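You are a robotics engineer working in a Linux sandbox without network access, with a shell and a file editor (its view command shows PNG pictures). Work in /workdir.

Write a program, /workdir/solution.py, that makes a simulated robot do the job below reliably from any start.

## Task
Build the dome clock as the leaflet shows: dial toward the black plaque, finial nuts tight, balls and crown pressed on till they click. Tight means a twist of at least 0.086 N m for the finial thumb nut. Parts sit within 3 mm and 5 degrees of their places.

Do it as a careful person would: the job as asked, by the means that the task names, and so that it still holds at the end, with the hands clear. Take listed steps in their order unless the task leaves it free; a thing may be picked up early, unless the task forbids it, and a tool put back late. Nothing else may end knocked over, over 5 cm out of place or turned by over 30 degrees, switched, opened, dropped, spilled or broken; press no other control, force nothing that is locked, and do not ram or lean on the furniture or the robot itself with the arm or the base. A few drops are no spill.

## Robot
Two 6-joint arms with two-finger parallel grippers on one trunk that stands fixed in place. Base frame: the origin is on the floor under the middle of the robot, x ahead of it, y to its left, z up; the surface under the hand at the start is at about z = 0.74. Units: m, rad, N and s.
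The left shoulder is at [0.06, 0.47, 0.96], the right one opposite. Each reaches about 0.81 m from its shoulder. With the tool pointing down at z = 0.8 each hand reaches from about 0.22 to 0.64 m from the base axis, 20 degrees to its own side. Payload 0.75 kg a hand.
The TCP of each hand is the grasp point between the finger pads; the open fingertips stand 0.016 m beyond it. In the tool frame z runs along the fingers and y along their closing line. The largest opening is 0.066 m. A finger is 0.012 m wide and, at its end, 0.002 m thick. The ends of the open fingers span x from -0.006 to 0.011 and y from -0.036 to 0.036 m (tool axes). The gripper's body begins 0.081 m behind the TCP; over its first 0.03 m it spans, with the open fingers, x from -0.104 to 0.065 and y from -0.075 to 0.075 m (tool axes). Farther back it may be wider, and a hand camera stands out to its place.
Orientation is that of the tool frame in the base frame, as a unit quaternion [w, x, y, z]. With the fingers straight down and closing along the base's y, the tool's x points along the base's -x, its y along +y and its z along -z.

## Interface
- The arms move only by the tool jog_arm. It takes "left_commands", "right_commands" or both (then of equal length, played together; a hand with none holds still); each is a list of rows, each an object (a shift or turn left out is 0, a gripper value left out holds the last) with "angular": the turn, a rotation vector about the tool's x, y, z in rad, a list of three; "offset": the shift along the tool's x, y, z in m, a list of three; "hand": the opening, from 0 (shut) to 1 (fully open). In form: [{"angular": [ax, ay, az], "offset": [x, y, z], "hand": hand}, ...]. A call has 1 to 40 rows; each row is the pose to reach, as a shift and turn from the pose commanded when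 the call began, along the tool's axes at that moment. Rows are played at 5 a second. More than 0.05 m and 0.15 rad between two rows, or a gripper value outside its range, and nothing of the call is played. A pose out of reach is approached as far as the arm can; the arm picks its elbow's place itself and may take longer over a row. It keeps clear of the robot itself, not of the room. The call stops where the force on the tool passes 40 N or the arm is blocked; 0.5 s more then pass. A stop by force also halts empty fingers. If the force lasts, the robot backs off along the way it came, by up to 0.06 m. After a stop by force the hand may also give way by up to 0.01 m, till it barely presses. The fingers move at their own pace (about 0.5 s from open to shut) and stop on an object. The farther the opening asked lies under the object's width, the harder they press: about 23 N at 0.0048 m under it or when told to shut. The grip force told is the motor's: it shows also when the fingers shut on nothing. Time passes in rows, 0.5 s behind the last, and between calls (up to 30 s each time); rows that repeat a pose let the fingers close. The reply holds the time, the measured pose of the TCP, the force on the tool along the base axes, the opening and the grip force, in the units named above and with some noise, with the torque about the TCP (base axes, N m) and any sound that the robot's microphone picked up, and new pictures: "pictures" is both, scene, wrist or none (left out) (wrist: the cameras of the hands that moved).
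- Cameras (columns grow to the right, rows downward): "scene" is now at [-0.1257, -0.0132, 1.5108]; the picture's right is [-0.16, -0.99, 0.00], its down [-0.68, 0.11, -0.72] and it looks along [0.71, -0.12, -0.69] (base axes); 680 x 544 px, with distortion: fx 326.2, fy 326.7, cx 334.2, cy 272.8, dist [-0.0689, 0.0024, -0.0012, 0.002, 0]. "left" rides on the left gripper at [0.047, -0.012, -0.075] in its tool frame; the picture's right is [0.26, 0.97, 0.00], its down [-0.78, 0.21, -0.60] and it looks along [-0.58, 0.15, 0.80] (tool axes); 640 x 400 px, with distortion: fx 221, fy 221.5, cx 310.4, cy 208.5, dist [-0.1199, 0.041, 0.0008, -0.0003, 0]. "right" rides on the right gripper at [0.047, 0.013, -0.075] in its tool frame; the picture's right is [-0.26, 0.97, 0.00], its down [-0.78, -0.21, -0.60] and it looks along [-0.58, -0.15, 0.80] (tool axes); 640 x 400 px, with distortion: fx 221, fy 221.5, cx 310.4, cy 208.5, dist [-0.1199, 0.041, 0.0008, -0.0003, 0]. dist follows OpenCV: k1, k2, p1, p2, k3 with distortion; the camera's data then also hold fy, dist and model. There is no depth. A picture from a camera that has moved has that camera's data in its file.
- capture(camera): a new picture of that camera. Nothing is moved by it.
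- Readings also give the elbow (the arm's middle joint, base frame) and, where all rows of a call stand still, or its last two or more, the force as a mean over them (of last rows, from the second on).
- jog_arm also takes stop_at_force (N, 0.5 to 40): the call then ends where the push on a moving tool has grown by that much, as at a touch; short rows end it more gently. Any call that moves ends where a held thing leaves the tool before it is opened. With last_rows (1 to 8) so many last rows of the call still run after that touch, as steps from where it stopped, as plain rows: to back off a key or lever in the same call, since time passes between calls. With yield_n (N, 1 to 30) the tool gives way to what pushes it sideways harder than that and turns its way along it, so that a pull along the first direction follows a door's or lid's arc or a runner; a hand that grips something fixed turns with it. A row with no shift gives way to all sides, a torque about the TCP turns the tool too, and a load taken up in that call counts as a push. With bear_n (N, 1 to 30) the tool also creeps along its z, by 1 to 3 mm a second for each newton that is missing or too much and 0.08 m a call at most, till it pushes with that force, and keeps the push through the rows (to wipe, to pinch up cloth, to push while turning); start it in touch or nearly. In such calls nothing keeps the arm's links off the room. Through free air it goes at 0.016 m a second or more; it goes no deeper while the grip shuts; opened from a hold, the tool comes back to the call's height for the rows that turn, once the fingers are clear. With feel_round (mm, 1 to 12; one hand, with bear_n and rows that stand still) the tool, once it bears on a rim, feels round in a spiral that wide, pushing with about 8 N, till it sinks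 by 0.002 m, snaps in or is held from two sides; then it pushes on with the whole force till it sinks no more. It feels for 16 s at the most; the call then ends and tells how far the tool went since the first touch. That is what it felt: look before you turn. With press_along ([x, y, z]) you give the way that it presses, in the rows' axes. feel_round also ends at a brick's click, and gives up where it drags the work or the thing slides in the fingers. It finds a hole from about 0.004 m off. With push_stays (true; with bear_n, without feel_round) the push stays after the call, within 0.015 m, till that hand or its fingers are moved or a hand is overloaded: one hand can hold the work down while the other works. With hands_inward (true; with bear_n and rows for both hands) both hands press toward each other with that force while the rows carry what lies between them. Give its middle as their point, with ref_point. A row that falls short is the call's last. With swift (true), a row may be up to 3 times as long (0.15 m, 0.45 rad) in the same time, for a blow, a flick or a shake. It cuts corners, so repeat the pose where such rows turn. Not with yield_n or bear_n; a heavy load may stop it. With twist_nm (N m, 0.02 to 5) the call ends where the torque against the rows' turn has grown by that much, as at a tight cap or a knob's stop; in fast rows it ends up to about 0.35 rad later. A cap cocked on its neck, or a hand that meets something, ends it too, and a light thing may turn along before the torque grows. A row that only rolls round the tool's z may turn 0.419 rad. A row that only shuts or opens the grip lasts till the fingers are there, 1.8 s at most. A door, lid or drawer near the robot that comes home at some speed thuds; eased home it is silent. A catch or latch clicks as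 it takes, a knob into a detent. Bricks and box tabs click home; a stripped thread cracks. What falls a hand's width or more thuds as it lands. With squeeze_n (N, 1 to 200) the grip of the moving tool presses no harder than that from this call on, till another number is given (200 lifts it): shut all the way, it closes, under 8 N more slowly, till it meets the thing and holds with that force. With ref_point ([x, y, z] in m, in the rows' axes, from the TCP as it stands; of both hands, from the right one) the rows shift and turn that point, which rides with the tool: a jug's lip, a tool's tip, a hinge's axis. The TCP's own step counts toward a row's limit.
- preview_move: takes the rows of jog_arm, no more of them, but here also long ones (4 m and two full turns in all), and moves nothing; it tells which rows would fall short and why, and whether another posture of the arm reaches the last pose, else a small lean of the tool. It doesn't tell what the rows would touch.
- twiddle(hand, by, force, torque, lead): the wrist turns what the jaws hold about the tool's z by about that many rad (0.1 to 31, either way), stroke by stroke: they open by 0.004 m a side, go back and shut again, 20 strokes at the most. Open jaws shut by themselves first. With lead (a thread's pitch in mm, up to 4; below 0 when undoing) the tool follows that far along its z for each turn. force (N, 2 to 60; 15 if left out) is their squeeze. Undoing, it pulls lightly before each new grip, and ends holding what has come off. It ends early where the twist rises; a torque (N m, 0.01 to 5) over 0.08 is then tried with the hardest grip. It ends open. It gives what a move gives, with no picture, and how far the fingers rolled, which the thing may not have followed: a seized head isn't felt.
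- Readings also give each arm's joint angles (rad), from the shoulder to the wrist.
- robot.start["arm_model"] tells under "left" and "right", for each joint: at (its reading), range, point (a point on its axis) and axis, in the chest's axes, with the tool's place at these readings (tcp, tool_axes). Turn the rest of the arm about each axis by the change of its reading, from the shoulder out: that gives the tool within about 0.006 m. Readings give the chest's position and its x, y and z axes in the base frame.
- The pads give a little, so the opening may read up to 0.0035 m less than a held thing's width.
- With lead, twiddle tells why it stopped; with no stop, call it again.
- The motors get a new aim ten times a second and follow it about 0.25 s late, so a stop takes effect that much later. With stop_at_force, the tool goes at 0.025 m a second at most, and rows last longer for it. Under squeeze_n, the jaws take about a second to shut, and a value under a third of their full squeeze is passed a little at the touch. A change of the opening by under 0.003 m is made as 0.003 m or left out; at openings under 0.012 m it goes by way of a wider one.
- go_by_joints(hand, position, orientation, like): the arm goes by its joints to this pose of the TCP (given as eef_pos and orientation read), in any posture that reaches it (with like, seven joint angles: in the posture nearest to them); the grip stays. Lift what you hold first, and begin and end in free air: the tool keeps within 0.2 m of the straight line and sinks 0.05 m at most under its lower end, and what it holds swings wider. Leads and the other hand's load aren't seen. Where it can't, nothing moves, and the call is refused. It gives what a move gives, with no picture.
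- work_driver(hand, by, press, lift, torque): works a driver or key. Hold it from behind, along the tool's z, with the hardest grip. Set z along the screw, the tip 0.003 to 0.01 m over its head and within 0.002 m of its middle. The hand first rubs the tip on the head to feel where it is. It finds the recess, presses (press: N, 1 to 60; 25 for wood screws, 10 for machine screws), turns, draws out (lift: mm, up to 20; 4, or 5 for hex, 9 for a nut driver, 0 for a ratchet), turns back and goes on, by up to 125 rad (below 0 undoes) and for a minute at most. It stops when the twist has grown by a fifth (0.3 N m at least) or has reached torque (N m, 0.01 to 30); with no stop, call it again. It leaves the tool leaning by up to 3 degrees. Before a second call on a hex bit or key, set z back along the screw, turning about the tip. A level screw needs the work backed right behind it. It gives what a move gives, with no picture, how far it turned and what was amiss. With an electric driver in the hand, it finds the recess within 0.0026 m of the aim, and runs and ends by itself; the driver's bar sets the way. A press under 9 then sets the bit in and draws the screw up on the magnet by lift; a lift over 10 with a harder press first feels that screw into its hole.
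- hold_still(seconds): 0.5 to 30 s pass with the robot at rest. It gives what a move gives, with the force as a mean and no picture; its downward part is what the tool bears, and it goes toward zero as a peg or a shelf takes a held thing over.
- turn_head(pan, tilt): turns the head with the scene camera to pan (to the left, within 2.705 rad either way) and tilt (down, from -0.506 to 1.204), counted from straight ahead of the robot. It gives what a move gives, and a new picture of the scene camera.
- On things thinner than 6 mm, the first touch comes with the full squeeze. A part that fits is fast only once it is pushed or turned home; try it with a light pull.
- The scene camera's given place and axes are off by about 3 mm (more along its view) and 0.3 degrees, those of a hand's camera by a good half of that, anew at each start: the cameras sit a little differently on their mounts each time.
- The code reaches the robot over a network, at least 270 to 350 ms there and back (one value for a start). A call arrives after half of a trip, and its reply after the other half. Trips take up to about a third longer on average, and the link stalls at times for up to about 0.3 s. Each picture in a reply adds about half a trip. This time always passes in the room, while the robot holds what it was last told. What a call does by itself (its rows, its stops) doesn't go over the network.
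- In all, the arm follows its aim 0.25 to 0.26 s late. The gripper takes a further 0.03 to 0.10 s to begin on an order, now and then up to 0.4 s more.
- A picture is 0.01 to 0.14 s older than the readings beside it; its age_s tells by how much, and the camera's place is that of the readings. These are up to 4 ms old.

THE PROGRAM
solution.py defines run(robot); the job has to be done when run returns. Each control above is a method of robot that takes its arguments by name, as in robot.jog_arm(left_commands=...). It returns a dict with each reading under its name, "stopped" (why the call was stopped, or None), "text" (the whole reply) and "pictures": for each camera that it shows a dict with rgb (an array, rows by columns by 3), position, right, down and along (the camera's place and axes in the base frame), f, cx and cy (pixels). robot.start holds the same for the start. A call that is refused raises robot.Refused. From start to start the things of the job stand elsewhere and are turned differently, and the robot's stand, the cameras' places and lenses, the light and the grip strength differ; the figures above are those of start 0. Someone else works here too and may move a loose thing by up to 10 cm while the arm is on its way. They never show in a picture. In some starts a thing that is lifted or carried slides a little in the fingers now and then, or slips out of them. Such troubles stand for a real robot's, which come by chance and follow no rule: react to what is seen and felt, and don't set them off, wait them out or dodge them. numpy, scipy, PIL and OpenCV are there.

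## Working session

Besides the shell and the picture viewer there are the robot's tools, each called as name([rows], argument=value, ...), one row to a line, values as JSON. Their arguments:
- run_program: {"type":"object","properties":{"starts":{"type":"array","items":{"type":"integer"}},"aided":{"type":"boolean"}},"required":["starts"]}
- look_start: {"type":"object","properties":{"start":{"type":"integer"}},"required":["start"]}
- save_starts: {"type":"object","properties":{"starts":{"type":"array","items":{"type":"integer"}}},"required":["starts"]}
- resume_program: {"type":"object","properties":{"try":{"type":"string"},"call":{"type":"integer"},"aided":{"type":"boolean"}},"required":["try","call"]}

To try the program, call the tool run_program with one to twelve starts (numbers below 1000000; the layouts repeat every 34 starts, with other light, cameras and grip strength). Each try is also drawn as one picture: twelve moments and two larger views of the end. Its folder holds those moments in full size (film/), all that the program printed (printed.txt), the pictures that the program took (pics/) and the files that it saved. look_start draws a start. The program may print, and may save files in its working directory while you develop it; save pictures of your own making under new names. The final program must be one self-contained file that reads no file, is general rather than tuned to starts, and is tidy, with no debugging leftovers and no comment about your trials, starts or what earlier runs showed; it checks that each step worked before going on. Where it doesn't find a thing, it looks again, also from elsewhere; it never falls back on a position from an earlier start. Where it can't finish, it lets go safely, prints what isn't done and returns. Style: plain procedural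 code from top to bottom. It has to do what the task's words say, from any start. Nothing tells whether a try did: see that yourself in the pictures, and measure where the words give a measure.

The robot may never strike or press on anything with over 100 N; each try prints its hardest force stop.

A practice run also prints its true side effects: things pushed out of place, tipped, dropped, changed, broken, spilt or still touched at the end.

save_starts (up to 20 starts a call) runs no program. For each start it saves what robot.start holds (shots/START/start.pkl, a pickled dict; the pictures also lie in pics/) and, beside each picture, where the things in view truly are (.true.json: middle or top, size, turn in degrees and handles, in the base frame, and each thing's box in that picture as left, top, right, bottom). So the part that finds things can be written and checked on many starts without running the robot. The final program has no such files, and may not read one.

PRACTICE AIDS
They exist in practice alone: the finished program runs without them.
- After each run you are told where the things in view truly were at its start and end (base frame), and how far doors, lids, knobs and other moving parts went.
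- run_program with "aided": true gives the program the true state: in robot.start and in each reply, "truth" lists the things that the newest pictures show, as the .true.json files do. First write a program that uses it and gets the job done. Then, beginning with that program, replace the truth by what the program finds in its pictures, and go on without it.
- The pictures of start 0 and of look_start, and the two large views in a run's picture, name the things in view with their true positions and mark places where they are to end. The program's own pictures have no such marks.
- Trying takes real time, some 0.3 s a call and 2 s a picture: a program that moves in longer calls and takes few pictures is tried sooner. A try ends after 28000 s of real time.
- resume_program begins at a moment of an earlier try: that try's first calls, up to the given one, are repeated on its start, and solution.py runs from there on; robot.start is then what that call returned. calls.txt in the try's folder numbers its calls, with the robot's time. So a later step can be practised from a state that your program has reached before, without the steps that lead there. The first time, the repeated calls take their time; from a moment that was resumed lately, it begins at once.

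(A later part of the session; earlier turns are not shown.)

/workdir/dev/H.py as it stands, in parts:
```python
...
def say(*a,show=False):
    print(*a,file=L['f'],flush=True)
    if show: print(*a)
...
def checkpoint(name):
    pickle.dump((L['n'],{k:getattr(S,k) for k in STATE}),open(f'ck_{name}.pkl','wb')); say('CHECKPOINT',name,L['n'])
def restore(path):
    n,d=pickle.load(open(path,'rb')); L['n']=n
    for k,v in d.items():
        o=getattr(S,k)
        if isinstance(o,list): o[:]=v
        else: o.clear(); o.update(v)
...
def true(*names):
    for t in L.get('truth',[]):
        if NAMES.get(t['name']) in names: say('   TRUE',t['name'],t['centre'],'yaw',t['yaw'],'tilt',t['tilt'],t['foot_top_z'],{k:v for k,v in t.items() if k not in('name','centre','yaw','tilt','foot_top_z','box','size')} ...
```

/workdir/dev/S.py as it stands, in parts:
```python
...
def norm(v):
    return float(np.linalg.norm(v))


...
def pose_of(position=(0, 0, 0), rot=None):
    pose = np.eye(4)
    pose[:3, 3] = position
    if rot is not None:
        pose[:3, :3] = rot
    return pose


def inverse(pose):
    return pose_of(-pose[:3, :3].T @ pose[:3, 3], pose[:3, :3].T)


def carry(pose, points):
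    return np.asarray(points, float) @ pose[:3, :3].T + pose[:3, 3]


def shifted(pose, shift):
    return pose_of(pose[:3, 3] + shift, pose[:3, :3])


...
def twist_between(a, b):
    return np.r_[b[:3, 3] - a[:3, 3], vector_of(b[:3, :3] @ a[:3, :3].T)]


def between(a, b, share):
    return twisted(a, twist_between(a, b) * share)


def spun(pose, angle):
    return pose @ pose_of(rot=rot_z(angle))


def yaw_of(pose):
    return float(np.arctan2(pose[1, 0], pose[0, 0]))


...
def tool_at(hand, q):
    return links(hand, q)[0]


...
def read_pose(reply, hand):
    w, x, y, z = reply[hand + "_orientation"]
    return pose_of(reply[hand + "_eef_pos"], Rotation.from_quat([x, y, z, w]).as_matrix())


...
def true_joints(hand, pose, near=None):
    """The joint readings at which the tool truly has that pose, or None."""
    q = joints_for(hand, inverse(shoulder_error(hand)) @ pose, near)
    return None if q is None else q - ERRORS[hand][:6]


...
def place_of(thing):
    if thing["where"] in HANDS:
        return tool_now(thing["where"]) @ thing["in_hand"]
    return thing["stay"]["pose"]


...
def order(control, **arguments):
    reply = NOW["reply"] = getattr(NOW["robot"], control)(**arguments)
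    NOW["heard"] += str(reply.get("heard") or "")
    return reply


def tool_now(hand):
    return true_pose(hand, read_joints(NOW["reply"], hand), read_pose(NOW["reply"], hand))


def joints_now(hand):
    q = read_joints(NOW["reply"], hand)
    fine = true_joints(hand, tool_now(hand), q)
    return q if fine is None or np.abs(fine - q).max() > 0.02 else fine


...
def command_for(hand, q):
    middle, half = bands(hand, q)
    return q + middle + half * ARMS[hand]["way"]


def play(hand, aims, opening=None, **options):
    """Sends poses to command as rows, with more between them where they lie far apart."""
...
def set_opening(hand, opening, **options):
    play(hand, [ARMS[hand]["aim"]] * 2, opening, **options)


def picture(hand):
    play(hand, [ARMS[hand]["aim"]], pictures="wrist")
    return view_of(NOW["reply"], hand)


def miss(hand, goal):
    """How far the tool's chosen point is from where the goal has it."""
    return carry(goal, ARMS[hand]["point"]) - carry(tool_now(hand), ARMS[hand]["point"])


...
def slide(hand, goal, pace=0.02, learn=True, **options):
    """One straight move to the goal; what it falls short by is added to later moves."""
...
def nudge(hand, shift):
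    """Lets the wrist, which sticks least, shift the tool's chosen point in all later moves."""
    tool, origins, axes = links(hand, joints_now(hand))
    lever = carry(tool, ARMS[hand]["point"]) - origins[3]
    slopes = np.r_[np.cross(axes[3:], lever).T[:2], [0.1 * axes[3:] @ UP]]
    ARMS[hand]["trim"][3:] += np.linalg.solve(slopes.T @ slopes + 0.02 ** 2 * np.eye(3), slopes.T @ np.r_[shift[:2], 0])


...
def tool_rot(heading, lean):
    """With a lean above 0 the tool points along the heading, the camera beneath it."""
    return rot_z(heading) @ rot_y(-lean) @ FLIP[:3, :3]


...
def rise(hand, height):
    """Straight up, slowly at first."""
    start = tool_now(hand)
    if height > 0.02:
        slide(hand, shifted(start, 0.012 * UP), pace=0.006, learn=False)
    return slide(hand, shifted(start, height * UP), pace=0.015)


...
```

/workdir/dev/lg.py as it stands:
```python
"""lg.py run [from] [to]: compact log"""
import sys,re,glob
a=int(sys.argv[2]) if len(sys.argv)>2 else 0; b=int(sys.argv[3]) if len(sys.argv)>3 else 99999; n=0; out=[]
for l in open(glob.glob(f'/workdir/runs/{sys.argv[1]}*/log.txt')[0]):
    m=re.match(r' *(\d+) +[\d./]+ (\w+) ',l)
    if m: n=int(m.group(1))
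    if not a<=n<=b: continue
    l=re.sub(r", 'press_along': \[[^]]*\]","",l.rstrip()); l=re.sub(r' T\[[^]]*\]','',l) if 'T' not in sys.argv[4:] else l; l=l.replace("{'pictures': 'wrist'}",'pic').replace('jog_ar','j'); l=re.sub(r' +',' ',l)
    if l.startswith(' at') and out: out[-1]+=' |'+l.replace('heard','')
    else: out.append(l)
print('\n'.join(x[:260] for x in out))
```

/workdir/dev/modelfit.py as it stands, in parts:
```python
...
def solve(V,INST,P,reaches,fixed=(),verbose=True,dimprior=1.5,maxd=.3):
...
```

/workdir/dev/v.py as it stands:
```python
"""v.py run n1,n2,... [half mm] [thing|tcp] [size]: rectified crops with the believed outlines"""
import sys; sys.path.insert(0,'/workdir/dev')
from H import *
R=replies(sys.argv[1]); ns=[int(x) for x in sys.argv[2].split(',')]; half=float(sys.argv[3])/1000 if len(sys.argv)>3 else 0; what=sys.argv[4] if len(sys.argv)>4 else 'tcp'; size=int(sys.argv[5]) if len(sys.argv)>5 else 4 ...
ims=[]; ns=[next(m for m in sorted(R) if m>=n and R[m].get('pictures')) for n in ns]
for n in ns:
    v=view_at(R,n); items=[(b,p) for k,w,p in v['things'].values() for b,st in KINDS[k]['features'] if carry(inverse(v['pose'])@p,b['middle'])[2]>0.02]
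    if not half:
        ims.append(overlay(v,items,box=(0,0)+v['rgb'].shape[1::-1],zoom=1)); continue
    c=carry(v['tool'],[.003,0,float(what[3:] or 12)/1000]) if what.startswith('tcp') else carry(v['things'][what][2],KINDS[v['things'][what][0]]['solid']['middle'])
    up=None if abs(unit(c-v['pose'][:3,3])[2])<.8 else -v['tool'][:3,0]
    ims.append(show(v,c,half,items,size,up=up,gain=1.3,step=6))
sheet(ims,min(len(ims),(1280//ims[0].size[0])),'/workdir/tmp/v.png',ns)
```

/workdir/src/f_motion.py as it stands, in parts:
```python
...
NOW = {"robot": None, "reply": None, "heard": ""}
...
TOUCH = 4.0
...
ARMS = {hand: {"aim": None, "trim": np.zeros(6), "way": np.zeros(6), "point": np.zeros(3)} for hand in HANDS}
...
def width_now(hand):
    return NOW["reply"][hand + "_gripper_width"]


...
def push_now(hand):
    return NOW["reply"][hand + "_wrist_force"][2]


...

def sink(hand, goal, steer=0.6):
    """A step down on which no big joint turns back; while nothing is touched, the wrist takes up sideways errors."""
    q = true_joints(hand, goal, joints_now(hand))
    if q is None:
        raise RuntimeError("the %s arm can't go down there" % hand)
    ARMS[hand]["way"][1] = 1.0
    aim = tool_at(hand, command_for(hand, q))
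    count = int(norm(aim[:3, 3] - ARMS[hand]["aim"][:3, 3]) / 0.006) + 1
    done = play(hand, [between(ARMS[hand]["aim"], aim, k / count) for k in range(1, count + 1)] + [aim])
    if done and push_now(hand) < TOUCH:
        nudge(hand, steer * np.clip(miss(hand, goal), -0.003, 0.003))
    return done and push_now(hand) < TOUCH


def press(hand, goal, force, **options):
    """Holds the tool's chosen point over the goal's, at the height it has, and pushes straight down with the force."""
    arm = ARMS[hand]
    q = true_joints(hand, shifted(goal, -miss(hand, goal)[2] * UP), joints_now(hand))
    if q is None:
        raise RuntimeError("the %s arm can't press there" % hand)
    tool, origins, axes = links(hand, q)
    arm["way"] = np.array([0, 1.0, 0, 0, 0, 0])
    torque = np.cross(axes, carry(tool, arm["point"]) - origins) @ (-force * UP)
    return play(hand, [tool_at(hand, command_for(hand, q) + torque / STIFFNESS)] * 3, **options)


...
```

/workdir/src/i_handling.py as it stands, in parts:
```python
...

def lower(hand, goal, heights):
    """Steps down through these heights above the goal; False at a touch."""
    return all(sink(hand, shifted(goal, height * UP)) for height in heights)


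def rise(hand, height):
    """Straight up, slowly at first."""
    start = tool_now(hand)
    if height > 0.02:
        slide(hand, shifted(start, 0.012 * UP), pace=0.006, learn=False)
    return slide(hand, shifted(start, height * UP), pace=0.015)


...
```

```bash
cd /workdir; cat > solution.py <<'E'
import sys; sys.path.insert(0,'/workdir/dev')
from X import *
def roll(h,angle,step=.4,**o):
    n=int(abs(angle)/step)+1
    r=S.order('jog_arm',**{h+'_commands':[{'angular':[0,0,angle*k/n]} for k in range(1,n+1)]},pictures='none',**o)
    ARMS[h]['aim']=read_pose(r,h) if r['stopped'] else spun(ARMS[h]['aim'],angle)
    say('   at lead6 %.0f'%(1e3*twist_between(read_pose(r,h),ARMS[h]['aim'])[5])); return not r['stopped']
@guarded
def run(robot):
    restore('/workdir/runs/021_start46/ck_nuttouch.pkl'); b=THINGS['base']; t=THINGS['nut1']; h='left'; s=MIRROR[h]
    seat=place_of(b)@pose_of([.049,0,.101])
    for k in range(11):
        roll(h,2.7-s*joints_now(h)[5])
        if k>=6: picture(h); true('nut')
        set_opening(h,.028); roll(h,-5.4); ARMS[h]['point']=np.array([0,0,.01])
        T=pose_of(seat[:3,3]+.0205*UP,tool_rot(yaw_of(tool_now(h)@FLIP),0))
        for j in range(4):
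            m=miss(h,T)
            if norm(m[:2])<.001 and abs(m[2])<.0015: break
            if abs(m[2])>.0015 or norm(m[:2])>.004: slide(h,T)
            else: nudge(h,.8*m); play(h,[tool_at(h,command_for(h,true_joints(h,T,joints_now(h))))]*2)
        say('   at miss',np.round(miss(h,T)*1e3,1))
        set_opening(h,0,squeeze_n=15)
        if k==5: checkpoint('nut6')
    set_opening(h,.028,squeeze_n=200); rise(h,.06); picture(h); true('base','nut')
E
echo
```

```text
(no output)
```

resume_program(try="021_start46", call=217, aided=true)

```text
start 46: the program ran to its end; ended at 529 s after 78 calls; force stops 0; side effects: none; picture: runs/023_start46/film.png
truly, at the start (base frame, m): clock base middle [0.392, 0.031, 0.796], turned 172.0 degrees; pendulum middle [0.521, 0.209, 0.772], turned 101.0 degrees; clock pillar middle [0.387, 0.372, 0.783], turned -98.0 degrees; clock pillar middle [0.38, 0.317, 0.783], turned -98.0 degrees; clock platform middle [0.44, 0.33, 0.766], turned -98.0 degrees; clock movement middle [0.478, -0.171, 0.776], turned 145.0 degrees; glass dome middle [0.633, -0.269, 0.851], turned -78.0 degrees; pendulum ball middle [0.43, 0.474, 0.749], turned 40.0 degrees; pendulum ball middle [0.258, 0.04, 0.749], turned -6.0 degrees; pendulum ball middle [0.346, 0.463, 0.749], turned 121.0 degrees; pendulum ball middle [0.566, 0.276, 0.749], turned -46.0 degrees; finial thumb nut middle [0.537, -0.074, 0.748], turned 97.0 degrees; finial thumb nut middle [0.493, -0.102, 0.748], turned 136.0 degrees; clock crown middle [0.237, -0.023, 0.748], turned 57.0 degrees; crown block middle [0.31, -0.24, 0.749], turned -90.0 degrees; clock parts board middle [0.376, 0.288, 0.751], turned -98.0 degrees
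truly, at the end (base frame, m): clock base middle [0.361, 0.029, 0.796], turned 157.0 degrees; pendulum middle [0.361, 0.028, 0.8], turned 68.0 degrees; clock pillar middle [0.405, 0.009, 0.803], turned -158.0 degrees; clock pillar middle [0.316, 0.046, 0.803], turned -142.0 degrees; clock platform middle [0.361, 0.028, 0.844], turned -22.0 degrees; clock movement middle [0.478, -0.171, 0.776], turned 145.0 degrees; glass dome middle [0.633, -0.269, 0.851], turned -78.0 degrees; pendulum ball middle [0.43, 0.474, 0.749], turned 40.0 degrees; pendulum ball middle [0.258, 0.04, 0.749], turned -6.0 degrees; pendulum ball middle [0.346, 0.463, 0.749], turned 121.0 degrees; pendulum ball middle [0.566, 0.276, 0.749], turned -46.0 degrees; finial thumb nut middle [0.537, -0.074, 0.748], turned 97.0 degrees; finial thumb nut middle [0.315, 0.047, 0.856], turned 24.0 degrees; clock crown middle [0.237, -0.023, 0.748], turned 57.0 degrees; clock parts board middle [0.376, 0.288, 0.751], turned -98.0 degrees; crown block middle [0.31, -0.24, 0.749], turned -90.0 degrees
```

```bash
cd /workdir; python dev/lg.py 023 218 999 T | cut -c1-200 | sed -e 's/finial thumb nut//' -e "s/{'squeeze_n': 15}//" | grep -v "0.537, -0.074"
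```

```text
 218 359.6/3 j7 L [342.1 37.4 862.3] F[-1.6, 3.5, 10.8] T[-0.04, 0.04, 0.07] w13.9 g27.5 | at lead6 -17
 219 361.7/4 j2 L [341.9 37.5 862.4] F[0.5, -0.3, 0.2] T[0.06, 0.02, 0.02] w28.1 g0.2
 220 365.4/7 j14 L [339.8 33.5 858.5] F[-1.1, 0.9, 2.4] T[-0.01, -0.09, -0.08] w28.1 g0.0 | at lead6 14
 221 366.7/8 j2 L [342.3 39.5 862. ] F[2.4, -3.7, -0.8] T[0.01, 0.06, 0.0] w28.1 g0.0
 222 368.1/8 j2 L [344.3 36.8 864.7] F[-0.4, -0.1, -1.1] T[0.07, -0.01, 0.04] w28.1 g0.0
 223 369.3/9 j2 L [344.9 35.6 865.5] F[-2.6, 3.5, -1.0] T[-0.03, -0.05, -0.04] w28.1 g0.0
 224 370.7/9 j2 L [345.7 34.4 865.8] F[2.3, -2.0, -0.1] T[0.02, -0.01, -0.04] w28.1 g0.1 | at miss [-2.5 2.8 -3.4]
 225 372.6/11 j2 L [344. 33. 865.8] F[2.5, -3.1, 2.9] T[0.04, 0.08, -0.01] w14.2 g14.0 
 226 376.4/16 j14 L [342. 30.9 865. ] F[2.4, -5.3, 2.2] T[0.11, 0.06, 0.05] w14.2 g14.5 | at lead6 -11
 227 378.4/18 j2 L [341.8 30.7 865. ] F[0.3, -0.7, -0.4] T[0.02, -0.01, 0.02] w28.1 g0.1
 228 382.1/19 j14 L [341.2 33.7 864.2] F[-0.6, -0.9, -0.1] T[-0.05, -0.04, -0.04] w28.1 g0.0 | at lead6 15
 229 383.4/19 j2 L [342.1 35.6 860.6] F[-1.0, 1.0, 1.5] T[0.1, -0.04, 0.03] w28.1 g0.1
 230 384.7/20 j2 L [341.4 37.1 860.6] F[2.2, -3.4, 0.1] T[-0.06, -0.04, 0.05] w28.1 g0.0
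 231 386.1/20 j2 L [343.9 36.5 862.7] F[-2.8, 4.1, 0.2] T[-0.01, 0.02, 0.05] w28.1 g0.2 | at miss [-0.6 0.6 -0.4]
 232 388.2/21 j2 L [338.8 33.7 861.5] F[-3.6, 0.3, 1.7] T[0.03, 0.12, 0.02] w15.2 g12.8 
 233 392.5/26 j14 L [337.9 34.2 860.6] F[-4.4, 1.1, 0.6] T[0.05, 0.01, 0.12] w14.2 g12.8 | at lead6 5
 234 394.6/27 j2 L [337.7 34.1 860.6] F[0.1, -0.2, 0.5] T[0.02, -0.01, 0.03] w28.1 g0.0
 235 398.2/30 j14 L [344.3 37.1 860.5] F[-1.8, 1.1, 0.0] T[0.01, 0.02, -0.06] w28.4 g0.6 | at lead6 16
 236 399.7/32 j2 L [344.2 35.7 860.5] F[2.8, -3.8, -1.7] T[-0.05, 0.0, -0.01] w28.4 g1.3
 237 401.1/32 j2 L [343.2 37.4 862.9] F[3.5, -6.2, -0.7] T[0.05, 0.03, 0.06] w28.1 g0.1 | at miss [ 0.1 -0.3 -0.6]
 238 403.1/34 j2 L [337.8 35. 863.1] F[1.3, -5.5, 0.1] T[0.08, 0.13, -0.04] w14.2 g14.4 
 239 406.8/39 j14 L [337.4 37.6 862.8] F[-1.5, 0.3, 0.7] T[-0.08, -0.02, 0.05] w14.2 g14.9 | at lead6 -7
 240 408.3/41 j2 L [339.5 37. 863.1] F[1.4, -2.2, -1.7] T[0.03, 0.04, 0.03] w28.4 g0.0
 241 412.2/42 j14 L [341.2 36.7 865.3] F[1.7, -3.9, -0.7] T[0.02, 0.02, -0.02] w28.4 g0.1 | at lead6 9
 242 413.5/42 j2 L [342. 37. 860.9] F[-3.7, 4.0, 0.6] T[-0.02, -0.03, 0.05] w28.4 g0.1
 243 415.1/43 j2 L [343.5 37.6 861.1] F[-4.1, 2.9, 0.2] T[0.02, 0.08, 0.05] w28.4 g0.2 | at miss [-0.2 -0.5 1.3]
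 244 417.0/45 j2 L [338.2 34.4 860.5] F[-3.7, 0.8, 3.3] T[0.05, 0.06, 0.06] w14.5 g14.9 
 245 420.9/50 j14 L [339.6 33.3 860.1] F[-3.1, 0.7, -0.3] T[0.09, 0.01, 0.06] w14.2 g13.7 | at lead6 4
 246 422.4/51 j2 L [345.8 37.5 860.2] F[-1.8, 2.5, 0.7] T[-0.05, 0.0, 0.02] w28.1 g0.1
 247 426.0/52 j14 L [344.1 36.7 860.4] F[-1.6, 0.5, -0.1] T[-0.04, -0.03, -0.07] w28.7 g0.9 | at lead6 18
 248 427.4/53 j2 L [343.8 37.7 862.5] F[3.7, -5.6, -0.8] T[0.01, 0.0, 0.08] w28.1 g0.1 | at miss [-0.4 -0.6 -0.2]
 249 429.5/55 j2 L [337.6 35.7 862.5] F[-0.9, -4.6, 0.2] T[0.03, 0.03, 0.04] w14.2 g15.4 
 250 433.1/60 j14 L [336. 37.8 862.9] F[-5.1, 4.1, 0.5] T[-0.06, 0.02, 0.1] w14.2 g15.5 | at lead6 0
 251 434.6/61 j2 L [344.8 38. 864.1] F[2.4, -2.9, -0.4] T[0.05, 0.01, 0.01] w28.4 g0.0
 252 438.5/64 j14 L [342.3 37.9 864.1] F[0.0, -2.6, 0.6] T[0.08, 0.04, -0.07] w28.7 g1.5 | at lead6 18
 253 439.8/65 j2 L [342.9 37. 863.2] F[-3.7, 4.5, 0.9] T[0.06, 0.08, 0.06] w28.7 g0.8 | at miss [ 0.5 0.1 -0.9]
 254 441.9/66 j2 L [336.8 33.2 861.8] F[-6.3, 4.9, 1.1] T[-0.02, -0.11, 0.07] w14.5 g13.7 
CHECKPOINT nut6 254
 255 445.6/72 j14 L [338.4 32.1 861.1] F[-3.3, -0.3, -0.3] T[0.14, 0.0, 0.05] w14.2 g13.4 | at lead6 2
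 256 446.8/74 j1 L [338.4 32.1 861.1] F[-1.7, -1.3, 1.4] T[0.07, -0.03, 0.04] w14.2 g13.5 pic
 TRUE  [0.336, 0.033, 0.857] yaw 131.0 tilt 0 [0.843, 0.871] {}
 257 448.6/76 j2 L [344.5 36.2 861.5] F[-1.7, 2.4, 0.0] T[-0.06, -0.02, 0.09] w28.1 g0.0
 258 452.4/78 j14 L [342.8 36.5 861.4] F[-4.9, 2.8, -0.2] T[-0.09, 0.05, -0.01] w28.7 g1.5 | at lead6 20 | at miss [0.6 0.5 1. ]
 259 454.4/80 j2 L [337.2 33. 861.1] F[-5.5, 3.7, 0.1] T[-0.03, 0.03, -0.03] w15.2 g13.6 
 260 458.1/84 j14 L [337. 33.2 860.3] F[-4.5, 0.6, 0.0] T[0.04, 0.03, 0.06] w15.2 g13.6 | at lead6 1
 261 459.3/85 j1 L [336.8 33.3 860.2] F[-4.1, 0.5, 0.7] T[0.07, 0.06, 0.03] w15.2 g13.4 pic
 TRUE  [0.337, 0.033, 0.857] yaw -81.0 tilt 0 [0.843, 0.871] {}
 262 461.4/87 j2 L [336.4 33.3 860.1] F[-0.1, -0.6, 0.6] T[0.08, -0.01, 0.02] w28.1 g0.0
 263 465.2/88 j14 L [343.1 36.2 861.2] F[-3.4, 1.7, 0.0] T[0.02, 0.07, -0.03] w28.4 g1.0 | at lead6 14 | at miss [0.3 0.8 1.2]
 264 467.3/90 j2 L [337. 31.8 860.9] F[-3.1, -2.1, 4.2] T[0.03, 0.09, -0.02] w14.2 g14.3 
 265 471.1/93 j14 L [337.5 32.1 859.9] F[-2.8, -0.6, 0.8] T[0.11, 0.03, 0.06] w14.2 g14.9 | at lead6 9
 266 472.3/95 j1 L [337.6 32.1 859.9] F[-2.9, -1.1, 2.0] T[0.1, -0.05, 0.04] w14.2 g14.9 pic
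 TRUE  [0.337, 0.033, 0.856] yaw 84.0 tilt 0 [0.842, 0.87] {}
 267 474.1/96 j2 L [345.2 36. 860.1] F[0.2, -2.0, -0.2] T[0.05, 0.05, 0.04] w28.1 g0.3
 268 477.9/98 j14 L [342.5 36.2 860.6] F[-3.4, 1.0, 0.2] T[0.01, -0.03, -0.06] w28.7 g0.9 | at lead6 18
 269 479.1/100 j2 L [342.7 35.5 860.5] F[0.2, -3.9, -1.0] T[0.08, 0.05, 0.02] w28.7 g1.7
 270 480.4/101 j2 L [342.2 38.6 860.7] F[-0.1, -2.1, -1.0] T[-0.04, -0.05, 0.03] w28.4 g0.6
 271 481.7/103 j2 L [342.5 37.9 861.6] F[-5.5, 6.2, -1.1] T[-0.03, -0.01, -0.01] w28.7 g0.8
 272 482.9/104 j2 L [343.4 36.4 862.2] F[-6.6, 6.2, -2.1] T[-0.03, -0.03, 0.0] w28.7 g1.2 | at miss [0.1 0.6 0.2]
 273 485.1/106 j2 L [338.3 32.8 862.2] F[-6.6, 5.3, 0.4] T[-0.07, 0.07, 0.0] w14.9 g12.6 
 274 489.5/110 j14 L [335.9 32.1 862.3] F[-2.3, 1.6, -0.6] T[-0.01, -0.03, 0.04] w0.0 g21.9 stopped in row 14 (left hand): the held thing left the tool; the commanded pose is now the measured one ['st
 275 490.6/112 j1 L [334.4 31.5 861.9] F[-2.5, 1.0, 0.7] T[0.01, -0.02, 0.03] w0.0 g22.2 pic
 TRUE  [0.351, 0.023, 0.857] yaw 42.0 tilt 0 [0.843, 0.871] {}
 276 492.3/113 j2 L [334.7 31.5 861.8] F[-1.5, 1.5, -0.2] T[0.0, 0.07, -0.01] w28.1 g0.1
 277 496.2/116 j14 L [348.1 35.1 864.2] F[3.2, -2.6, 1.0] T[0.05, -0.04, -0.11] w28.4 g1.1 | at lead6 -3
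 278 497.6/117 j2 L [350.6 32.3 874.5] F[2.9, -4.0, -0.6] T[-0.03, 0.0, 0.04] w28.1 g0.1
 279 498.9/117 j2 L [349.1 34.6 871.7] F[1.0, -1.3, 1.1] T[-0.03, -0.04, 0.0] w28.1 g0.0
 280 500.2/118 j2 L [346.4 37. 867.4] F[1.6, -0.9, 4.9] T[0.05, -0.06, -0.01] w28.1 g0.7
 281 501.5/119 j2 L [346.5 37. 867.2] F[2.6, -1.8, 10.1] T[0.05, -0.09, -0.04] w28.1 g0.3 | at miss [-3.2 0.1 -4.8]
 282 503.8/121 j2 L [342.8 37.3 861.9] F[0.0, -0.2, 0.5] T[-0.03, -0.07, -0.01] w0.0 g4.4 
 283 507.6/124 j14 L [337.6 36.5 858.5] F[-0.4, 0.8, 3.1] T[0.0, -0.01, 0.08] w0.0 g5.2 | at lead6 -11
 284 508.7/126 j1 L [337.6 36.6 858.5] F[-1.5, 1.8, 1.8] T[-0.04, -0.01, 0.09] w0.0 g5.2 pic
 TRUE  [0.33, 0.055, 0.856] yaw 13.0 tilt 0 [0.842, 0.87] {}
 285 510.4/127 j2 L [337.5 36.4 858.5] F[-1.4, 0.4, 2.1] T[0.03, 0.06, 0.07] w28.1 g0.2
 286 514.1/130 j14 L [345.9 41.4 858.8] F[2.3, 3.1, 1.8] T[-0.05, 0.06, -0.12] w27.4 g0.0 | at lead6 4
 287 515.5/131 j2 L [346. 41.4 858.6] F[-1.5, 6.7, 3.1] T[-0.06, 0.06, -0.09] w27.7 g0.0
 288 516.8/132 j2 L [344.7 39. 859.8] F[-1.0, 5.0, 0.1] T[-0.06, -0.06, -0.06] w27.7 g0.1
 289 518.2/133 j2 L [337.1 33.3 861.3] F[-1.7, 4.6, -1.1] T[-0.02, -0.06, 0.05] w28.4 g0.8
 290 519.5/134 j2 L [340.4 34.3 860.4] F[1.6, -2.2, 0.3] T[0.06, 0.04, -0.01] w28.1 g0.0 | at miss [2.9 2.8 2. ]
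 291 522.1/137 j2 L [346.9 39.7 859.9] F[1.6, 0.1, 0.9] T[-0.03, 0.04, 0.02] w5.3 g14.3 
 292 523.6/138 j2 L [344.6 38.7 859.3] F[-0.7, 0.5, -0.5] T[-0.09, -0.01, 0.03] w28.1 g0.0 {'squeeze_n': 200}
 293 525.5/139 j4 L [342.9 39.7 863.7] F[-0.6, 0.1, -1.0] T[-0.03, -0.06, 0.05] w28.1 g0.1
 294 527.5/140 j5 L [342. 39.5 907.9] F[0.2, 0.1, -2.7] T[-0.04, -0.01, -0.05] w28.1 g0.1
 295 528.6/141 j1 L [342.2 39.4 908.4] F[0.1, -0.6, -1.4] T[-0.02, 0.04, -0.04] w28.1 g0.2 pic
 TRUE clock base [0.361, 0.029, 0.796] yaw 157.0 tilt 0 [0.74, 0.853] {}
 TRUE  [0.315, 0.047, 0.856] yaw 24.0 tilt 0 [0.842, 0.87] {}
real time 141
```

```bash
cd /workdir
python dev/v.py 023 256,261,266,275,284,295 30 tcp10 400
```

```text
(no output)
```

View /workdir/tmp/v.png

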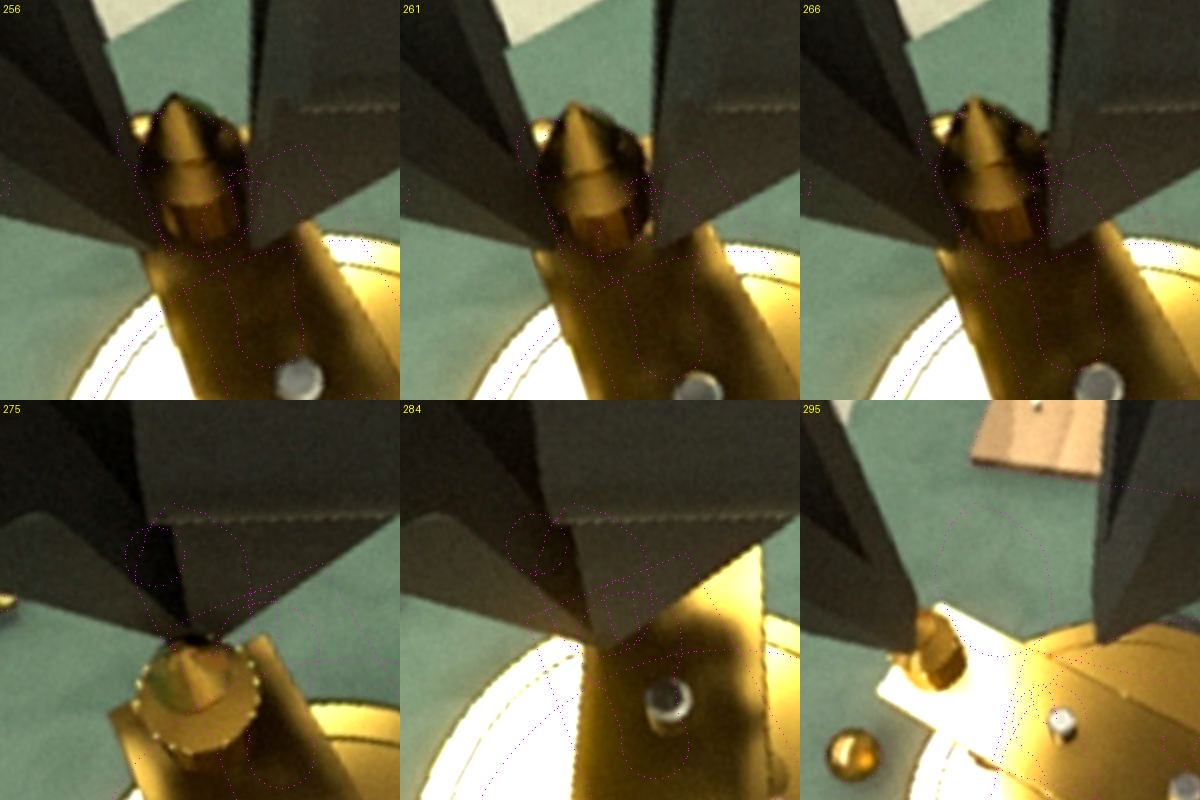

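```bash
cd /workdir; python - <<'E'
s=open('src/f_motion.py').read()
old=s[s.index("def sink(hand"):s.index("def press(hand")]
new='''def sink(hand, goal):
    """A step down on which no big joint turns back. False if the tool then bears on something."""
    q = true_joints(hand, goal, joints_now(hand))
    if q is None:
        raise RuntimeError("the %s arm can't go down there" % hand)
    ARMS[hand]["way"][1] = 1.0
    aim = tool_at(hand, command_for(hand, q))
    count = int(norm(aim[:3, 3] - ARMS[hand]["aim"][:3, 3]) / 0.006) + 1
    done = play(hand, [between(ARMS[hand]["aim"], aim, k / count) for k in range(1, count + 1)] + [aim])
    return done and push_now(hand) < TOUCH


def align(hand, goal, tolerance, tries=5):
    """Sinks to the goal in free air, then lets the wrist take up the sideways error."""
    for attempt in range(tries):
        if attempt:
            nudge(hand, 0.8 * np.clip(miss(hand, goal), -0.004, 0.004))
        sink(hand, goal)
        if norm(miss(hand, goal)[:2]) < tolerance:
            return True
    return False


def roll(hand, angle, step=0.4, **options):
    """Turns the tool about its own z. False if that was stopped."""
    count = int(abs(angle) / step) + 1
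    rows = [{"angular": [0.0, 0.0, angle * k / count]} for k in range(1, count + 1)]
    reply = order("jog_arm", **{hand + "_commands": rows}, pictures="none", **options)
    ARMS[hand]["aim"] = read_pose(reply, hand) if reply["stopped"] else spun(ARMS[hand]["aim"], angle)
    return not reply["stopped"]


'''
open('src/f_motion.py','w').write(s.replace(old,new))
s=open('src/i_handling.py').read()
old=s[s.index("def lower(hand"):s.index("def rise(hand")]
new='''def lower(hand, goal, heights):
    """Steps down through these heights above the goal, steering with the wrist. False at a touch."""
    for height in heights:
        if not sink(hand, shifted(goal, height * UP)):
            return False
        nudge(hand, 0.6 * np.clip(miss(hand, goal), -0.003, 0.003))
    return True


'''
open('src/i_handling.py','w').write(s.replace(old,new))
E
cat > solution.py <<'E'
import sys; sys.path.insert(0,'/workdir/dev')
from X import *
def line(h):
    T=tool_now(h); return T[:2,1],T[:2,1]@carry(T,[0,0,.01])[:2]
@guarded
def run(robot):
    restore('/workdir/runs/021_start46/ck_nuttouch.pkl'); b=THINGS['base']; t=THINGS['nut1']; h='left'; s=MIRROR[h]
    seat=place_of(b)@pose_of([.049,0,.101]); c=seat[:3,3].copy(); ARMS[h]['point']=np.array([.001,0,.01]); stops=0
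    for k in range(14):
        a=2.6-s*joints_now(h)[5]; n=1 if k<8 else 4
        for j in range(n):
            ok=roll(h,a/n,twist_nm=.2)
            if not ok: break
        if k>=8 or not ok: picture(h); true('nut','base'); say('heard',S.NOW['heard'])
        A=line(h); c[:2]+=A[0]*(A[1]-A[0]@c[:2]); stops+=not ok
        if stops>=3: break
        T=lambda:(lambda R:pose_of(c+.0105*UP-R@[.001,0,.01],R))(tool_rot(yaw_of(tool_now(h)@FLIP),0))
        if not ok: q=joints_now(h); play(h,[tool_at(h,command_for(h,q))],.028)
        set_opening(h,.028); roll(h,-2.6-s*joints_now(h)[5])
        for j in range(3):
            align(h,T(),.001); say('   at miss',np.round(miss(h,T())*1e3,1))
            set_opening(h,0); B=line(h)
            if abs(np.cross(A[0],B[0]))>.5: c[:2]=np.linalg.solve([A[0],B[0]],[A[1],B[1]])
            else: c[:2]+=B[0]*(B[1]-B[0]@c[:2])
            x=carry(inverse(tool_now(h)),c+.0105*UP)[0]; say('   at c',c*1e3,'x %.1f'%(x*1e3))
            if abs(x-.001)<.0017: break
            set_opening(h,.028)
        if k==7: checkpoint('nut8')
    set_opening(h,.028); rise(h,.06); picture(h); true('base','nut'); checkpoint('nutdone')
E
echo
```

```text
(no output)
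```

resume_program(try="021_start46", call=217, aided=true)

```text
start 46: the program ran to its end; ended at 674 s after 182 calls; force stops 0; side effects: none; picture: runs/024_start46/film.png
truly, at the start (base frame, m): clock base middle [0.392, 0.031, 0.796], turned 172.0 degrees; pendulum middle [0.521, 0.209, 0.772], turned 101.0 degrees; clock pillar middle [0.387, 0.372, 0.783], turned -98.0 degrees; clock pillar middle [0.38, 0.317, 0.783], turned -98.0 degrees; clock platform middle [0.44, 0.33, 0.766], turned -98.0 degrees; clock movement middle [0.478, -0.171, 0.776], turned 145.0 degrees; glass dome middle [0.633, -0.269, 0.851], turned -78.0 degrees; pendulum ball middle [0.43, 0.474, 0.749], turned 40.0 degrees; pendulum ball middle [0.258, 0.04, 0.749], turned -6.0 degrees; pendulum ball middle [0.346, 0.463, 0.749], turned 121.0 degrees; pendulum ball middle [0.566, 0.276, 0.749], turned -46.0 degrees; finial thumb nut middle [0.537, -0.074, 0.748], turned 97.0 degrees; finial thumb nut middle [0.493, -0.102, 0.748], turned 136.0 degrees; clock crown middle [0.237, -0.023, 0.748], turned 57.0 degrees; crown block middle [0.31, -0.24, 0.749], turned -90.0 degrees; clock parts board middle [0.376, 0.288, 0.751], turned -98.0 degrees
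truly, at the end (base frame, m): clock base middle [0.385, 0.051, 0.796], turned 158.0 degrees; pendulum middle [0.384, 0.05, 0.8], turned 68.0 degrees; clock pillar middle [0.429, 0.032, 0.803], turned -164.0 degrees; clock pillar middle [0.339, 0.068, 0.803], turned -139.0 degrees; clock platform middle [0.384, 0.051, 0.844], turned -22.0 degrees; clock movement middle [0.478, -0.171, 0.776], turned 145.0 degrees; glass dome middle [0.633, -0.269, 0.851], turned -78.0 degrees; pendulum ball middle [0.43, 0.474, 0.749], turned 40.0 degrees; pendulum ball middle [0.258, 0.04, 0.749], turned -6.0 degrees; pendulum ball middle [0.346, 0.463, 0.749], turned 121.0 degrees; pendulum ball middle [0.566, 0.276, 0.749], turned -46.0 degrees; finial thumb nut middle [0.537, -0.074, 0.748], turned 97.0 degrees; finial thumb nut middle [0.339, 0.068, 0.86], turned -45.0 degrees; clock crown middle [0.237, -0.023, 0.748], turned 57.0 degrees; crown block middle [0.31, -0.24, 0.749], turned -90.0 degrees; clock parts board middle [0.376, 0.288, 0.751], turned -98.0 degrees
```

```bash
cd /workdir; python dev/lg.py 024 218 999 T | cut -c1-200 | sed -e 's/finial thumb nut//' -e "s/{'twist_nm': 0.2}//" -e 's/ [0-9.]*\/[0-9]* / /' | grep -v "0.537, -0.074" > tmp/o1; head -48 tmp/o1; grep TRUE tmp/o1 | cut -c1-70 | head -8
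```

```text
 218 j7 L [342.2 37.2 862.4] F[-1.8, 5.4, 10.9] T[-0.01, 0.06, 0.08] w13.9 g28.0 
 219 j2 L [342. 37.3 862.4] F[0.7, -0.4, -0.2] T[0.05, -0.01, 0.02] w28.1 g0.0
 220 j13 L [343.6 34.5 858.4] F[0.3, -1.9, 4.2] T[-0.01, -0.11, -0.12] w28.1 g0.4
 221 j2 L [342.6 35.5 858.5] F[2.8, -3.2, 3.3] T[-0.14, -0.11, 0.02] w28.1 g0.9
 222 j2 L [342.1 36.8 858.7] F[2.8, -2.7, 2.9] T[-0.12, -0.06, 0.02] w28.1 g0.4
 223 j2 L [342. 37.3 858.7] F[2.4, -4.0, 2.6] T[-0.06, -0.02, 0.04] w28.1 g0.1
 224 j2 L [342. 37.6 858.6] F[0.5, -0.8, 2.8] T[-0.06, 0.05, -0.01] w28.1 g0.1
 225 j2 L [342.2 38.3 858.5] F[-0.1, 0.1, 1.2] T[-0.09, -0.06, 0.01] w28.1 g0.1 | at miss [ 1. -0.6 3.9]
 226 j2 L [343.1 38.8 858.7] F[0.3, -0.7, 2.6] T[-0.05, 0.16, -0.03] w14.9 g27.8 | at c [343.25 36.82 841.87] x 2.1
 227 j13 L [340.2 39.1 858.6] F[-1.1, 2.4, 2.8] T[-0.24, 0.02, 0.17] w14.9 g28.0 
 228 j2 L [342. 40.1 858.8] F[-1.0, 0.0, 1.8] T[0.06, 0.02, 0.01] w27.7 g0.6
 229 j13 L [333. 32.7 858.1] F[-1.3, -1.5, 0.4] T[-0.09, -0.03, -0.09] w27.4 g0.1
 230 j2 L [333.6 32.8 858. ] F[0.6, -4.7, 0.5] T[-0.03, 0.08, 0.04] w27.4 g0.1
 231 j2 L [335. 34.1 857.2] F[-1.5, -3.9, 0.1] T[-0.15, 0.0, -0.03] w27.4 g0.1
 232 j2 L [337.7 37.9 857.4] F[-1.7, -4.8, -1.2] T[-0.11, 0.12, -0.1] w27.4 g0.0
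 233 j2 L [344.7 42.9 857.9] F[-0.6, 0.0, 1.3] T[-0.01, 0.02, -0.04] w27.7 g0.0
 234 j2 L [346.6 42.5 857.8] F[-0.5, 0.0, 2.4] T[0.11, -0.03, 0.02] w27.7 g0.0 | at miss [-3.4 -4.1 4.6]
 235 j2 L [350.6 43. 858.2] F[1.1, -1.5, 3.4] T[0.02, 0.0, -0.01] w0.0 g21.6 | at c [351.23 34.41 841.87] x 8.8
 236 j2 L [350.9 42.9 858. ] F[1.5, -2.1, 1.3] T[0.03, 0.0, -0.01] w28.1 g0.0
 237 j3 L [354.3 41.4 857.7] F[-3.7, 4.9, 0.6] T[-0.04, -0.06, 0.02] w28.1 g0.0
 238 j2 L [354.1 39.7 858.1] F[-1.7, 2.8, 1.9] T[0.07, -0.02, 0.07] w28.1 g0.0
 239 j2 L [353.6 38.3 858.3] F[-0.6, 2.7, 3.7] T[0.12, -0.06, 0.06] w28.1 g0.1
 240 j2 L [353.7 38.2 858.4] F[-0.9, 2.4, 5.6] T[0.16, -0.08, 0.08] w27.7 g0.1
 241 j2 L [353.9 38.2 858.6] F[-1.1, 4.1, 6.9] T[0.22, -0.07, 0.15] w27.7 g0.1 | at miss [-2.8 -2.8 3.8]
 242 j2 L [351.7 33.7 858.3] F[-1.3, 1.7, 0.3] T[0.09, 0.0, -0.02] w0.0 g21.6 | at c [351.79 34.16 841.87] x -0.5
 243 j13 L [350.3 33.2 856.2] F[-1.0, 2.4, 0.4] T[0.05, -0.05, 0.0] w0.0 g21.7 
 244 j2 L [346.4 28.1 857.3] F[-0.6, 1.2, 0.4] T[-0.04, 0.03, 0.07] w28.1 g0.1
 245 j14 L [347.1 29. 856.9] F[-1.3, 0.4, 0.9] T[-0.04, -0.06, -0.07] w28.1 g0.1
 246 j2 L [346.5 29.9 856.9] F[-3.4, 5.3, 0.1] T[-0.03, -0.05, 0.0] w28.1 g0.1
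 247 j2 L [349. 32.5 857.1] F[-3.4, 3.4, 0.2] T[0.0, 0.0, 0.07] w28.1 g0.1
 248 j2 L [349.4 33. 856.8] F[-3.3, 3.5, 0.1] T[-0.09, -0.02, 0.02] w28.1 g0.0
 249 j2 L [350.3 32.8 857. ] F[-2.0, 1.8, 0.1] T[-0.01, 0.08, -0.05] w27.7 g0.1
 250 j2 L [350.5 32.7 857. ] F[-2.4, 0.9, 0.6] T[-0.08, 0.07, 0.0] w27.7 g0.1 | at miss [0.4 1. 5.4]
 251 j2 L [352. 33.4 857. ] F[-1.7, 2.0, 0.4] T[-0.01, -0.01, -0.05] w0.0 g21.8 | at c [352.4 32.23 841.87] x 1.3
 252 j13 L [352.3 34.8 857. ] F[-2.7, 3.9, -0.6] T[0.0, 0.0, 0.01] w0.0 g22.6 
 253 j2 L [347. 28. 857.3] F[-2.2, -4.0, 0.1] T[-0.04, -0.02, 0.02] w27.4 g0.3
 254 j13 L [352.3 32. 856.9] F[-1.5, -1.2, -0.2] T[-0.07, -0.07, -0.05] w27.7 g0.0
 255 j2 L [351.7 31.9 856.7] F[0.6, -2.0, -0.3] T[0.03, 0.01, -0.01] w28.1 g0.0
 256 j2 L [349.9 32.9 856.6] F[-3.1, -1.2, 0.2] T[-0.15, 0.03, -0.11] w27.7 g0.1
 257 j2 L [351.3 32.8 856.6] F[-1.2, -4.9, 1.6] T[-0.05, 0.1, -0.06] w27.7 g0.0
 258 j2 L [350.6 32.9 856.7] F[-2.9, -2.8, 0.6] T[-0.15, 0.02, -0.09] w27.7 g0.0
 259 j2 L [351.1 33.6 857. ] F[-0.6, -5.8, 1.0] T[-0.08, 0.14, -0.09] w27.4 g0.0 | at miss [1.8 1.7 5.4]
 260 j2 L [355.8 37.6 857. ] F[-1.0, -3.3, -0.9] T[-0.13, 0.0, -0.06] w0.0 g19.4 | at c [356.63 33.2 841.87] x 4.6
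 261 j2 L [349.4 34.4 857.1] F[-2.3, -3.4, 0.5] T[-0.03, 0.07, -0.07] w27.7 g0.1
 262 j2 L [349.4 33.5 856.3] F[-7.1, 1.7, -0.6] T[-0.06, -0.04, 0.02] w27.4 g0.0
 263 j2 L [351.9 32.4 856.5] F[-4.6, -2.1, 0.3] T[-0.03, 0.12, 0.02] w27.4 g0.0
 264 j2 L [355.2 33.3 856.8] F[-4.8, -1.8, 0.4] T[-0.09, 0.12, -0.06] w27.4 g0.1 | at miss [0.6 0.5 5.6]
 265 j2 L [360. 36.4 857.6] F[-5.1, -0.4, -0.2] T[-0.01, -0.01, -0.08] w0.0 g19.8 | at c [360.87 31.29 841.87] x 5.3
 TRUE clock base [0.38, 0.047, 0.796] yaw 153.0 tilt 0 [0.74, 0.853] {
 TRUE  [0.336, 0.069, 0.86] yaw -50.0 tilt 0 [0.846, 0.874] {}
 TRUE clock base [0.383, 0.048, 0.796] yaw 155.0 tilt 0 [0.74, 0.853] 
 TRUE  [0.338, 0.068, 0.86] yaw -47.0 tilt 0 [0.846, 0.874] {}
 TRUE clock base [0.383, 0.048, 0.796] yaw 155.0 tilt 0 [0.74, 0.853] 
 TRUE  [0.338, 0.068, 0.86] yaw -47.0 tilt 0 [0.846, 0.874] {}
 TRUE clock base [0.383, 0.048, 0.796] yaw 155.0 tilt 0 [0.74, 0.853] 
 TRUE  [0.338, 0.068, 0.86] yaw -47.0 tilt 0 [0.846, 0.874] {}
```

```bash
cd /workdir; python - <<'E'
s=open('src/f_motion.py').read()
s=s.replace('''def roll(hand,''','''def rest(hand, shift=(0, 0), down=0.3, **options):
    """Commands the big joints to stick where they are, and the wrist to shift the tool's chosen point."""
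    arm = ARMS[hand]
    arm["trim"][3:], arm["way"] = 0, np.array([0, down, 0, 0, 0, 0])
    nudge(hand, shift)
    return play(hand, [tool_at(hand, command_for(hand, joints_now(hand)))] * 2, **options)


def roll(hand,''')
open('src/f_motion.py','w').write(s)
E
cat > solution.py <<'E'
import sys; sys.path.insert(0,'/workdir/dev')
from X import *
def line(h):
    T=tool_now(h); return T[:2,1],T[:2,1]@carry(T,[0,0,.01])[:2]
@guarded
def run(robot):
    restore('/workdir/runs/021_start46/ck_nuttouch.pkl'); b=THINGS['base']; t=THINGS['nut1']; h='left'; s=MIRROR[h]
    seat=place_of(b)@pose_of([.049,0,.101]); c=seat[:3,3].copy(); P=ARMS[h]['point']=np.array([.001,0,.01]); stops=0
    for k in range(14):
        rest(h,down=1.0 if tool_now(h)[2,3]-.016-c[2]>.005 else .3)
        a=2.6-s*joints_now(h)[5]; n=1 if k<8 else 4
        for j in range(n):
            ok=roll(h,a/n,twist_nm=.2)
            if not ok: break
        if k>=8 or not ok: picture(h); true('nut','base'); say('heard',S.NOW['heard'])
        if width_now(h)<.01: break
        A=line(h); c[:2]+=A[0]*(A[1]-A[0]@c[:2]); stops+=not ok
        if stops>=3: break
        rest(h,opening=.026); roll(h,-2.6-s*joints_now(h)[5])
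        for j in range(3):
            for i in range(3):
                m=(c-carry(tool_now(h),P))[:2]
                if norm(m)<.001: break
                rest(h,m)
            set_opening(h,0); B=line(h)
            if abs(np.cross(A[0],B[0]))>.5: c[:2]=np.linalg.solve([A[0],B[0]],[A[1],B[1]])
            else: c[:2]+=B[0]*(B[1]-B[0]@c[:2])
            x=carry(inverse(tool_now(h)),c+.0105*UP)[0]; say('   at c',c*1e3,'x %.1f'%(x*1e3))
            if abs(x-.001)<.0017: break
            set_opening(h,.026)
        if width_now(h)<.01: break
        if k==7: checkpoint('nut8')
    rest(h,opening=.026); rise(h,.06); picture(h); true('base','nut'); checkpoint('nutdone')
E
echo
```

```text
(no output)
```

resume_program(try="021_start46", call=217, aided=true)

```text
start 46: the program ran to its end; ended at 516 s after 78 calls; force stops 0; side effects: none; picture: runs/025_start46/film.png
truly, at the start (base frame, m): clock base middle [0.392, 0.031, 0.796], turned 172.0 degrees; pendulum middle [0.521, 0.209, 0.772], turned 101.0 degrees; clock pillar middle [0.387, 0.372, 0.783], turned -98.0 degrees; clock pillar middle [0.38, 0.317, 0.783], turned -98.0 degrees; clock platform middle [0.44, 0.33, 0.766], turned -98.0 degrees; clock movement middle [0.478, -0.171, 0.776], turned 145.0 degrees; glass dome middle [0.633, -0.269, 0.851], turned -78.0 degrees; pendulum ball middle [0.43, 0.474, 0.749], turned 40.0 degrees; pendulum ball middle [0.258, 0.04, 0.749], turned -6.0 degrees; pendulum ball middle [0.346, 0.463, 0.749], turned 121.0 degrees; pendulum ball middle [0.566, 0.276, 0.749], turned -46.0 degrees; finial thumb nut middle [0.537, -0.074, 0.748], turned 97.0 degrees; finial thumb nut middle [0.493, -0.102, 0.748], turned 136.0 degrees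; clock crown middle [0.237, -0.023, 0.748], turned 57.0 degrees; crown block middle [0.31, -0.24, 0.749], turned -90.0 degrees; clock parts board middle [0.376, 0.288, 0.751], turned -98.0 degrees
truly, at the end (base frame, m): clock base middle [0.381, 0.022, 0.796], turned 160.0 degrees; pendulum middle [0.381, 0.021, 0.8], turned 69.0 degrees; clock pillar middle [0.426, 0.004, 0.803], turned -157.0 degrees; clock pillar middle [0.335, 0.038, 0.803], turned -144.0 degrees; clock platform middle [0.382, 0.021, 0.844], turned -20.0 degrees; clock movement middle [0.478, -0.171, 0.776], turned 145.0 degrees; glass dome middle [0.633, -0.269, 0.851], turned -78.0 degrees; pendulum ball middle [0.43, 0.474, 0.749], turned 40.0 degrees; pendulum ball middle [0.258, 0.04, 0.749], turned -6.0 degrees; pendulum ball middle [0.346, 0.463, 0.749], turned 121.0 degrees; pendulum ball middle [0.566, 0.276, 0.749], turned -46.0 degrees; finial thumb nut middle [0.537, -0.074, 0.748], turned 97.0 degrees; finial thumb nut middle [0.335, 0.038, 0.856], turned 10.0 degrees; clock crown middle [0.237, -0.023, 0.748], turned 57.0 degrees; clock parts board middle [0.376, 0.288, 0.751], turned -98.0 degrees; crown block middle [0.31, -0.24, 0.749], turned -90.0 degrees
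```

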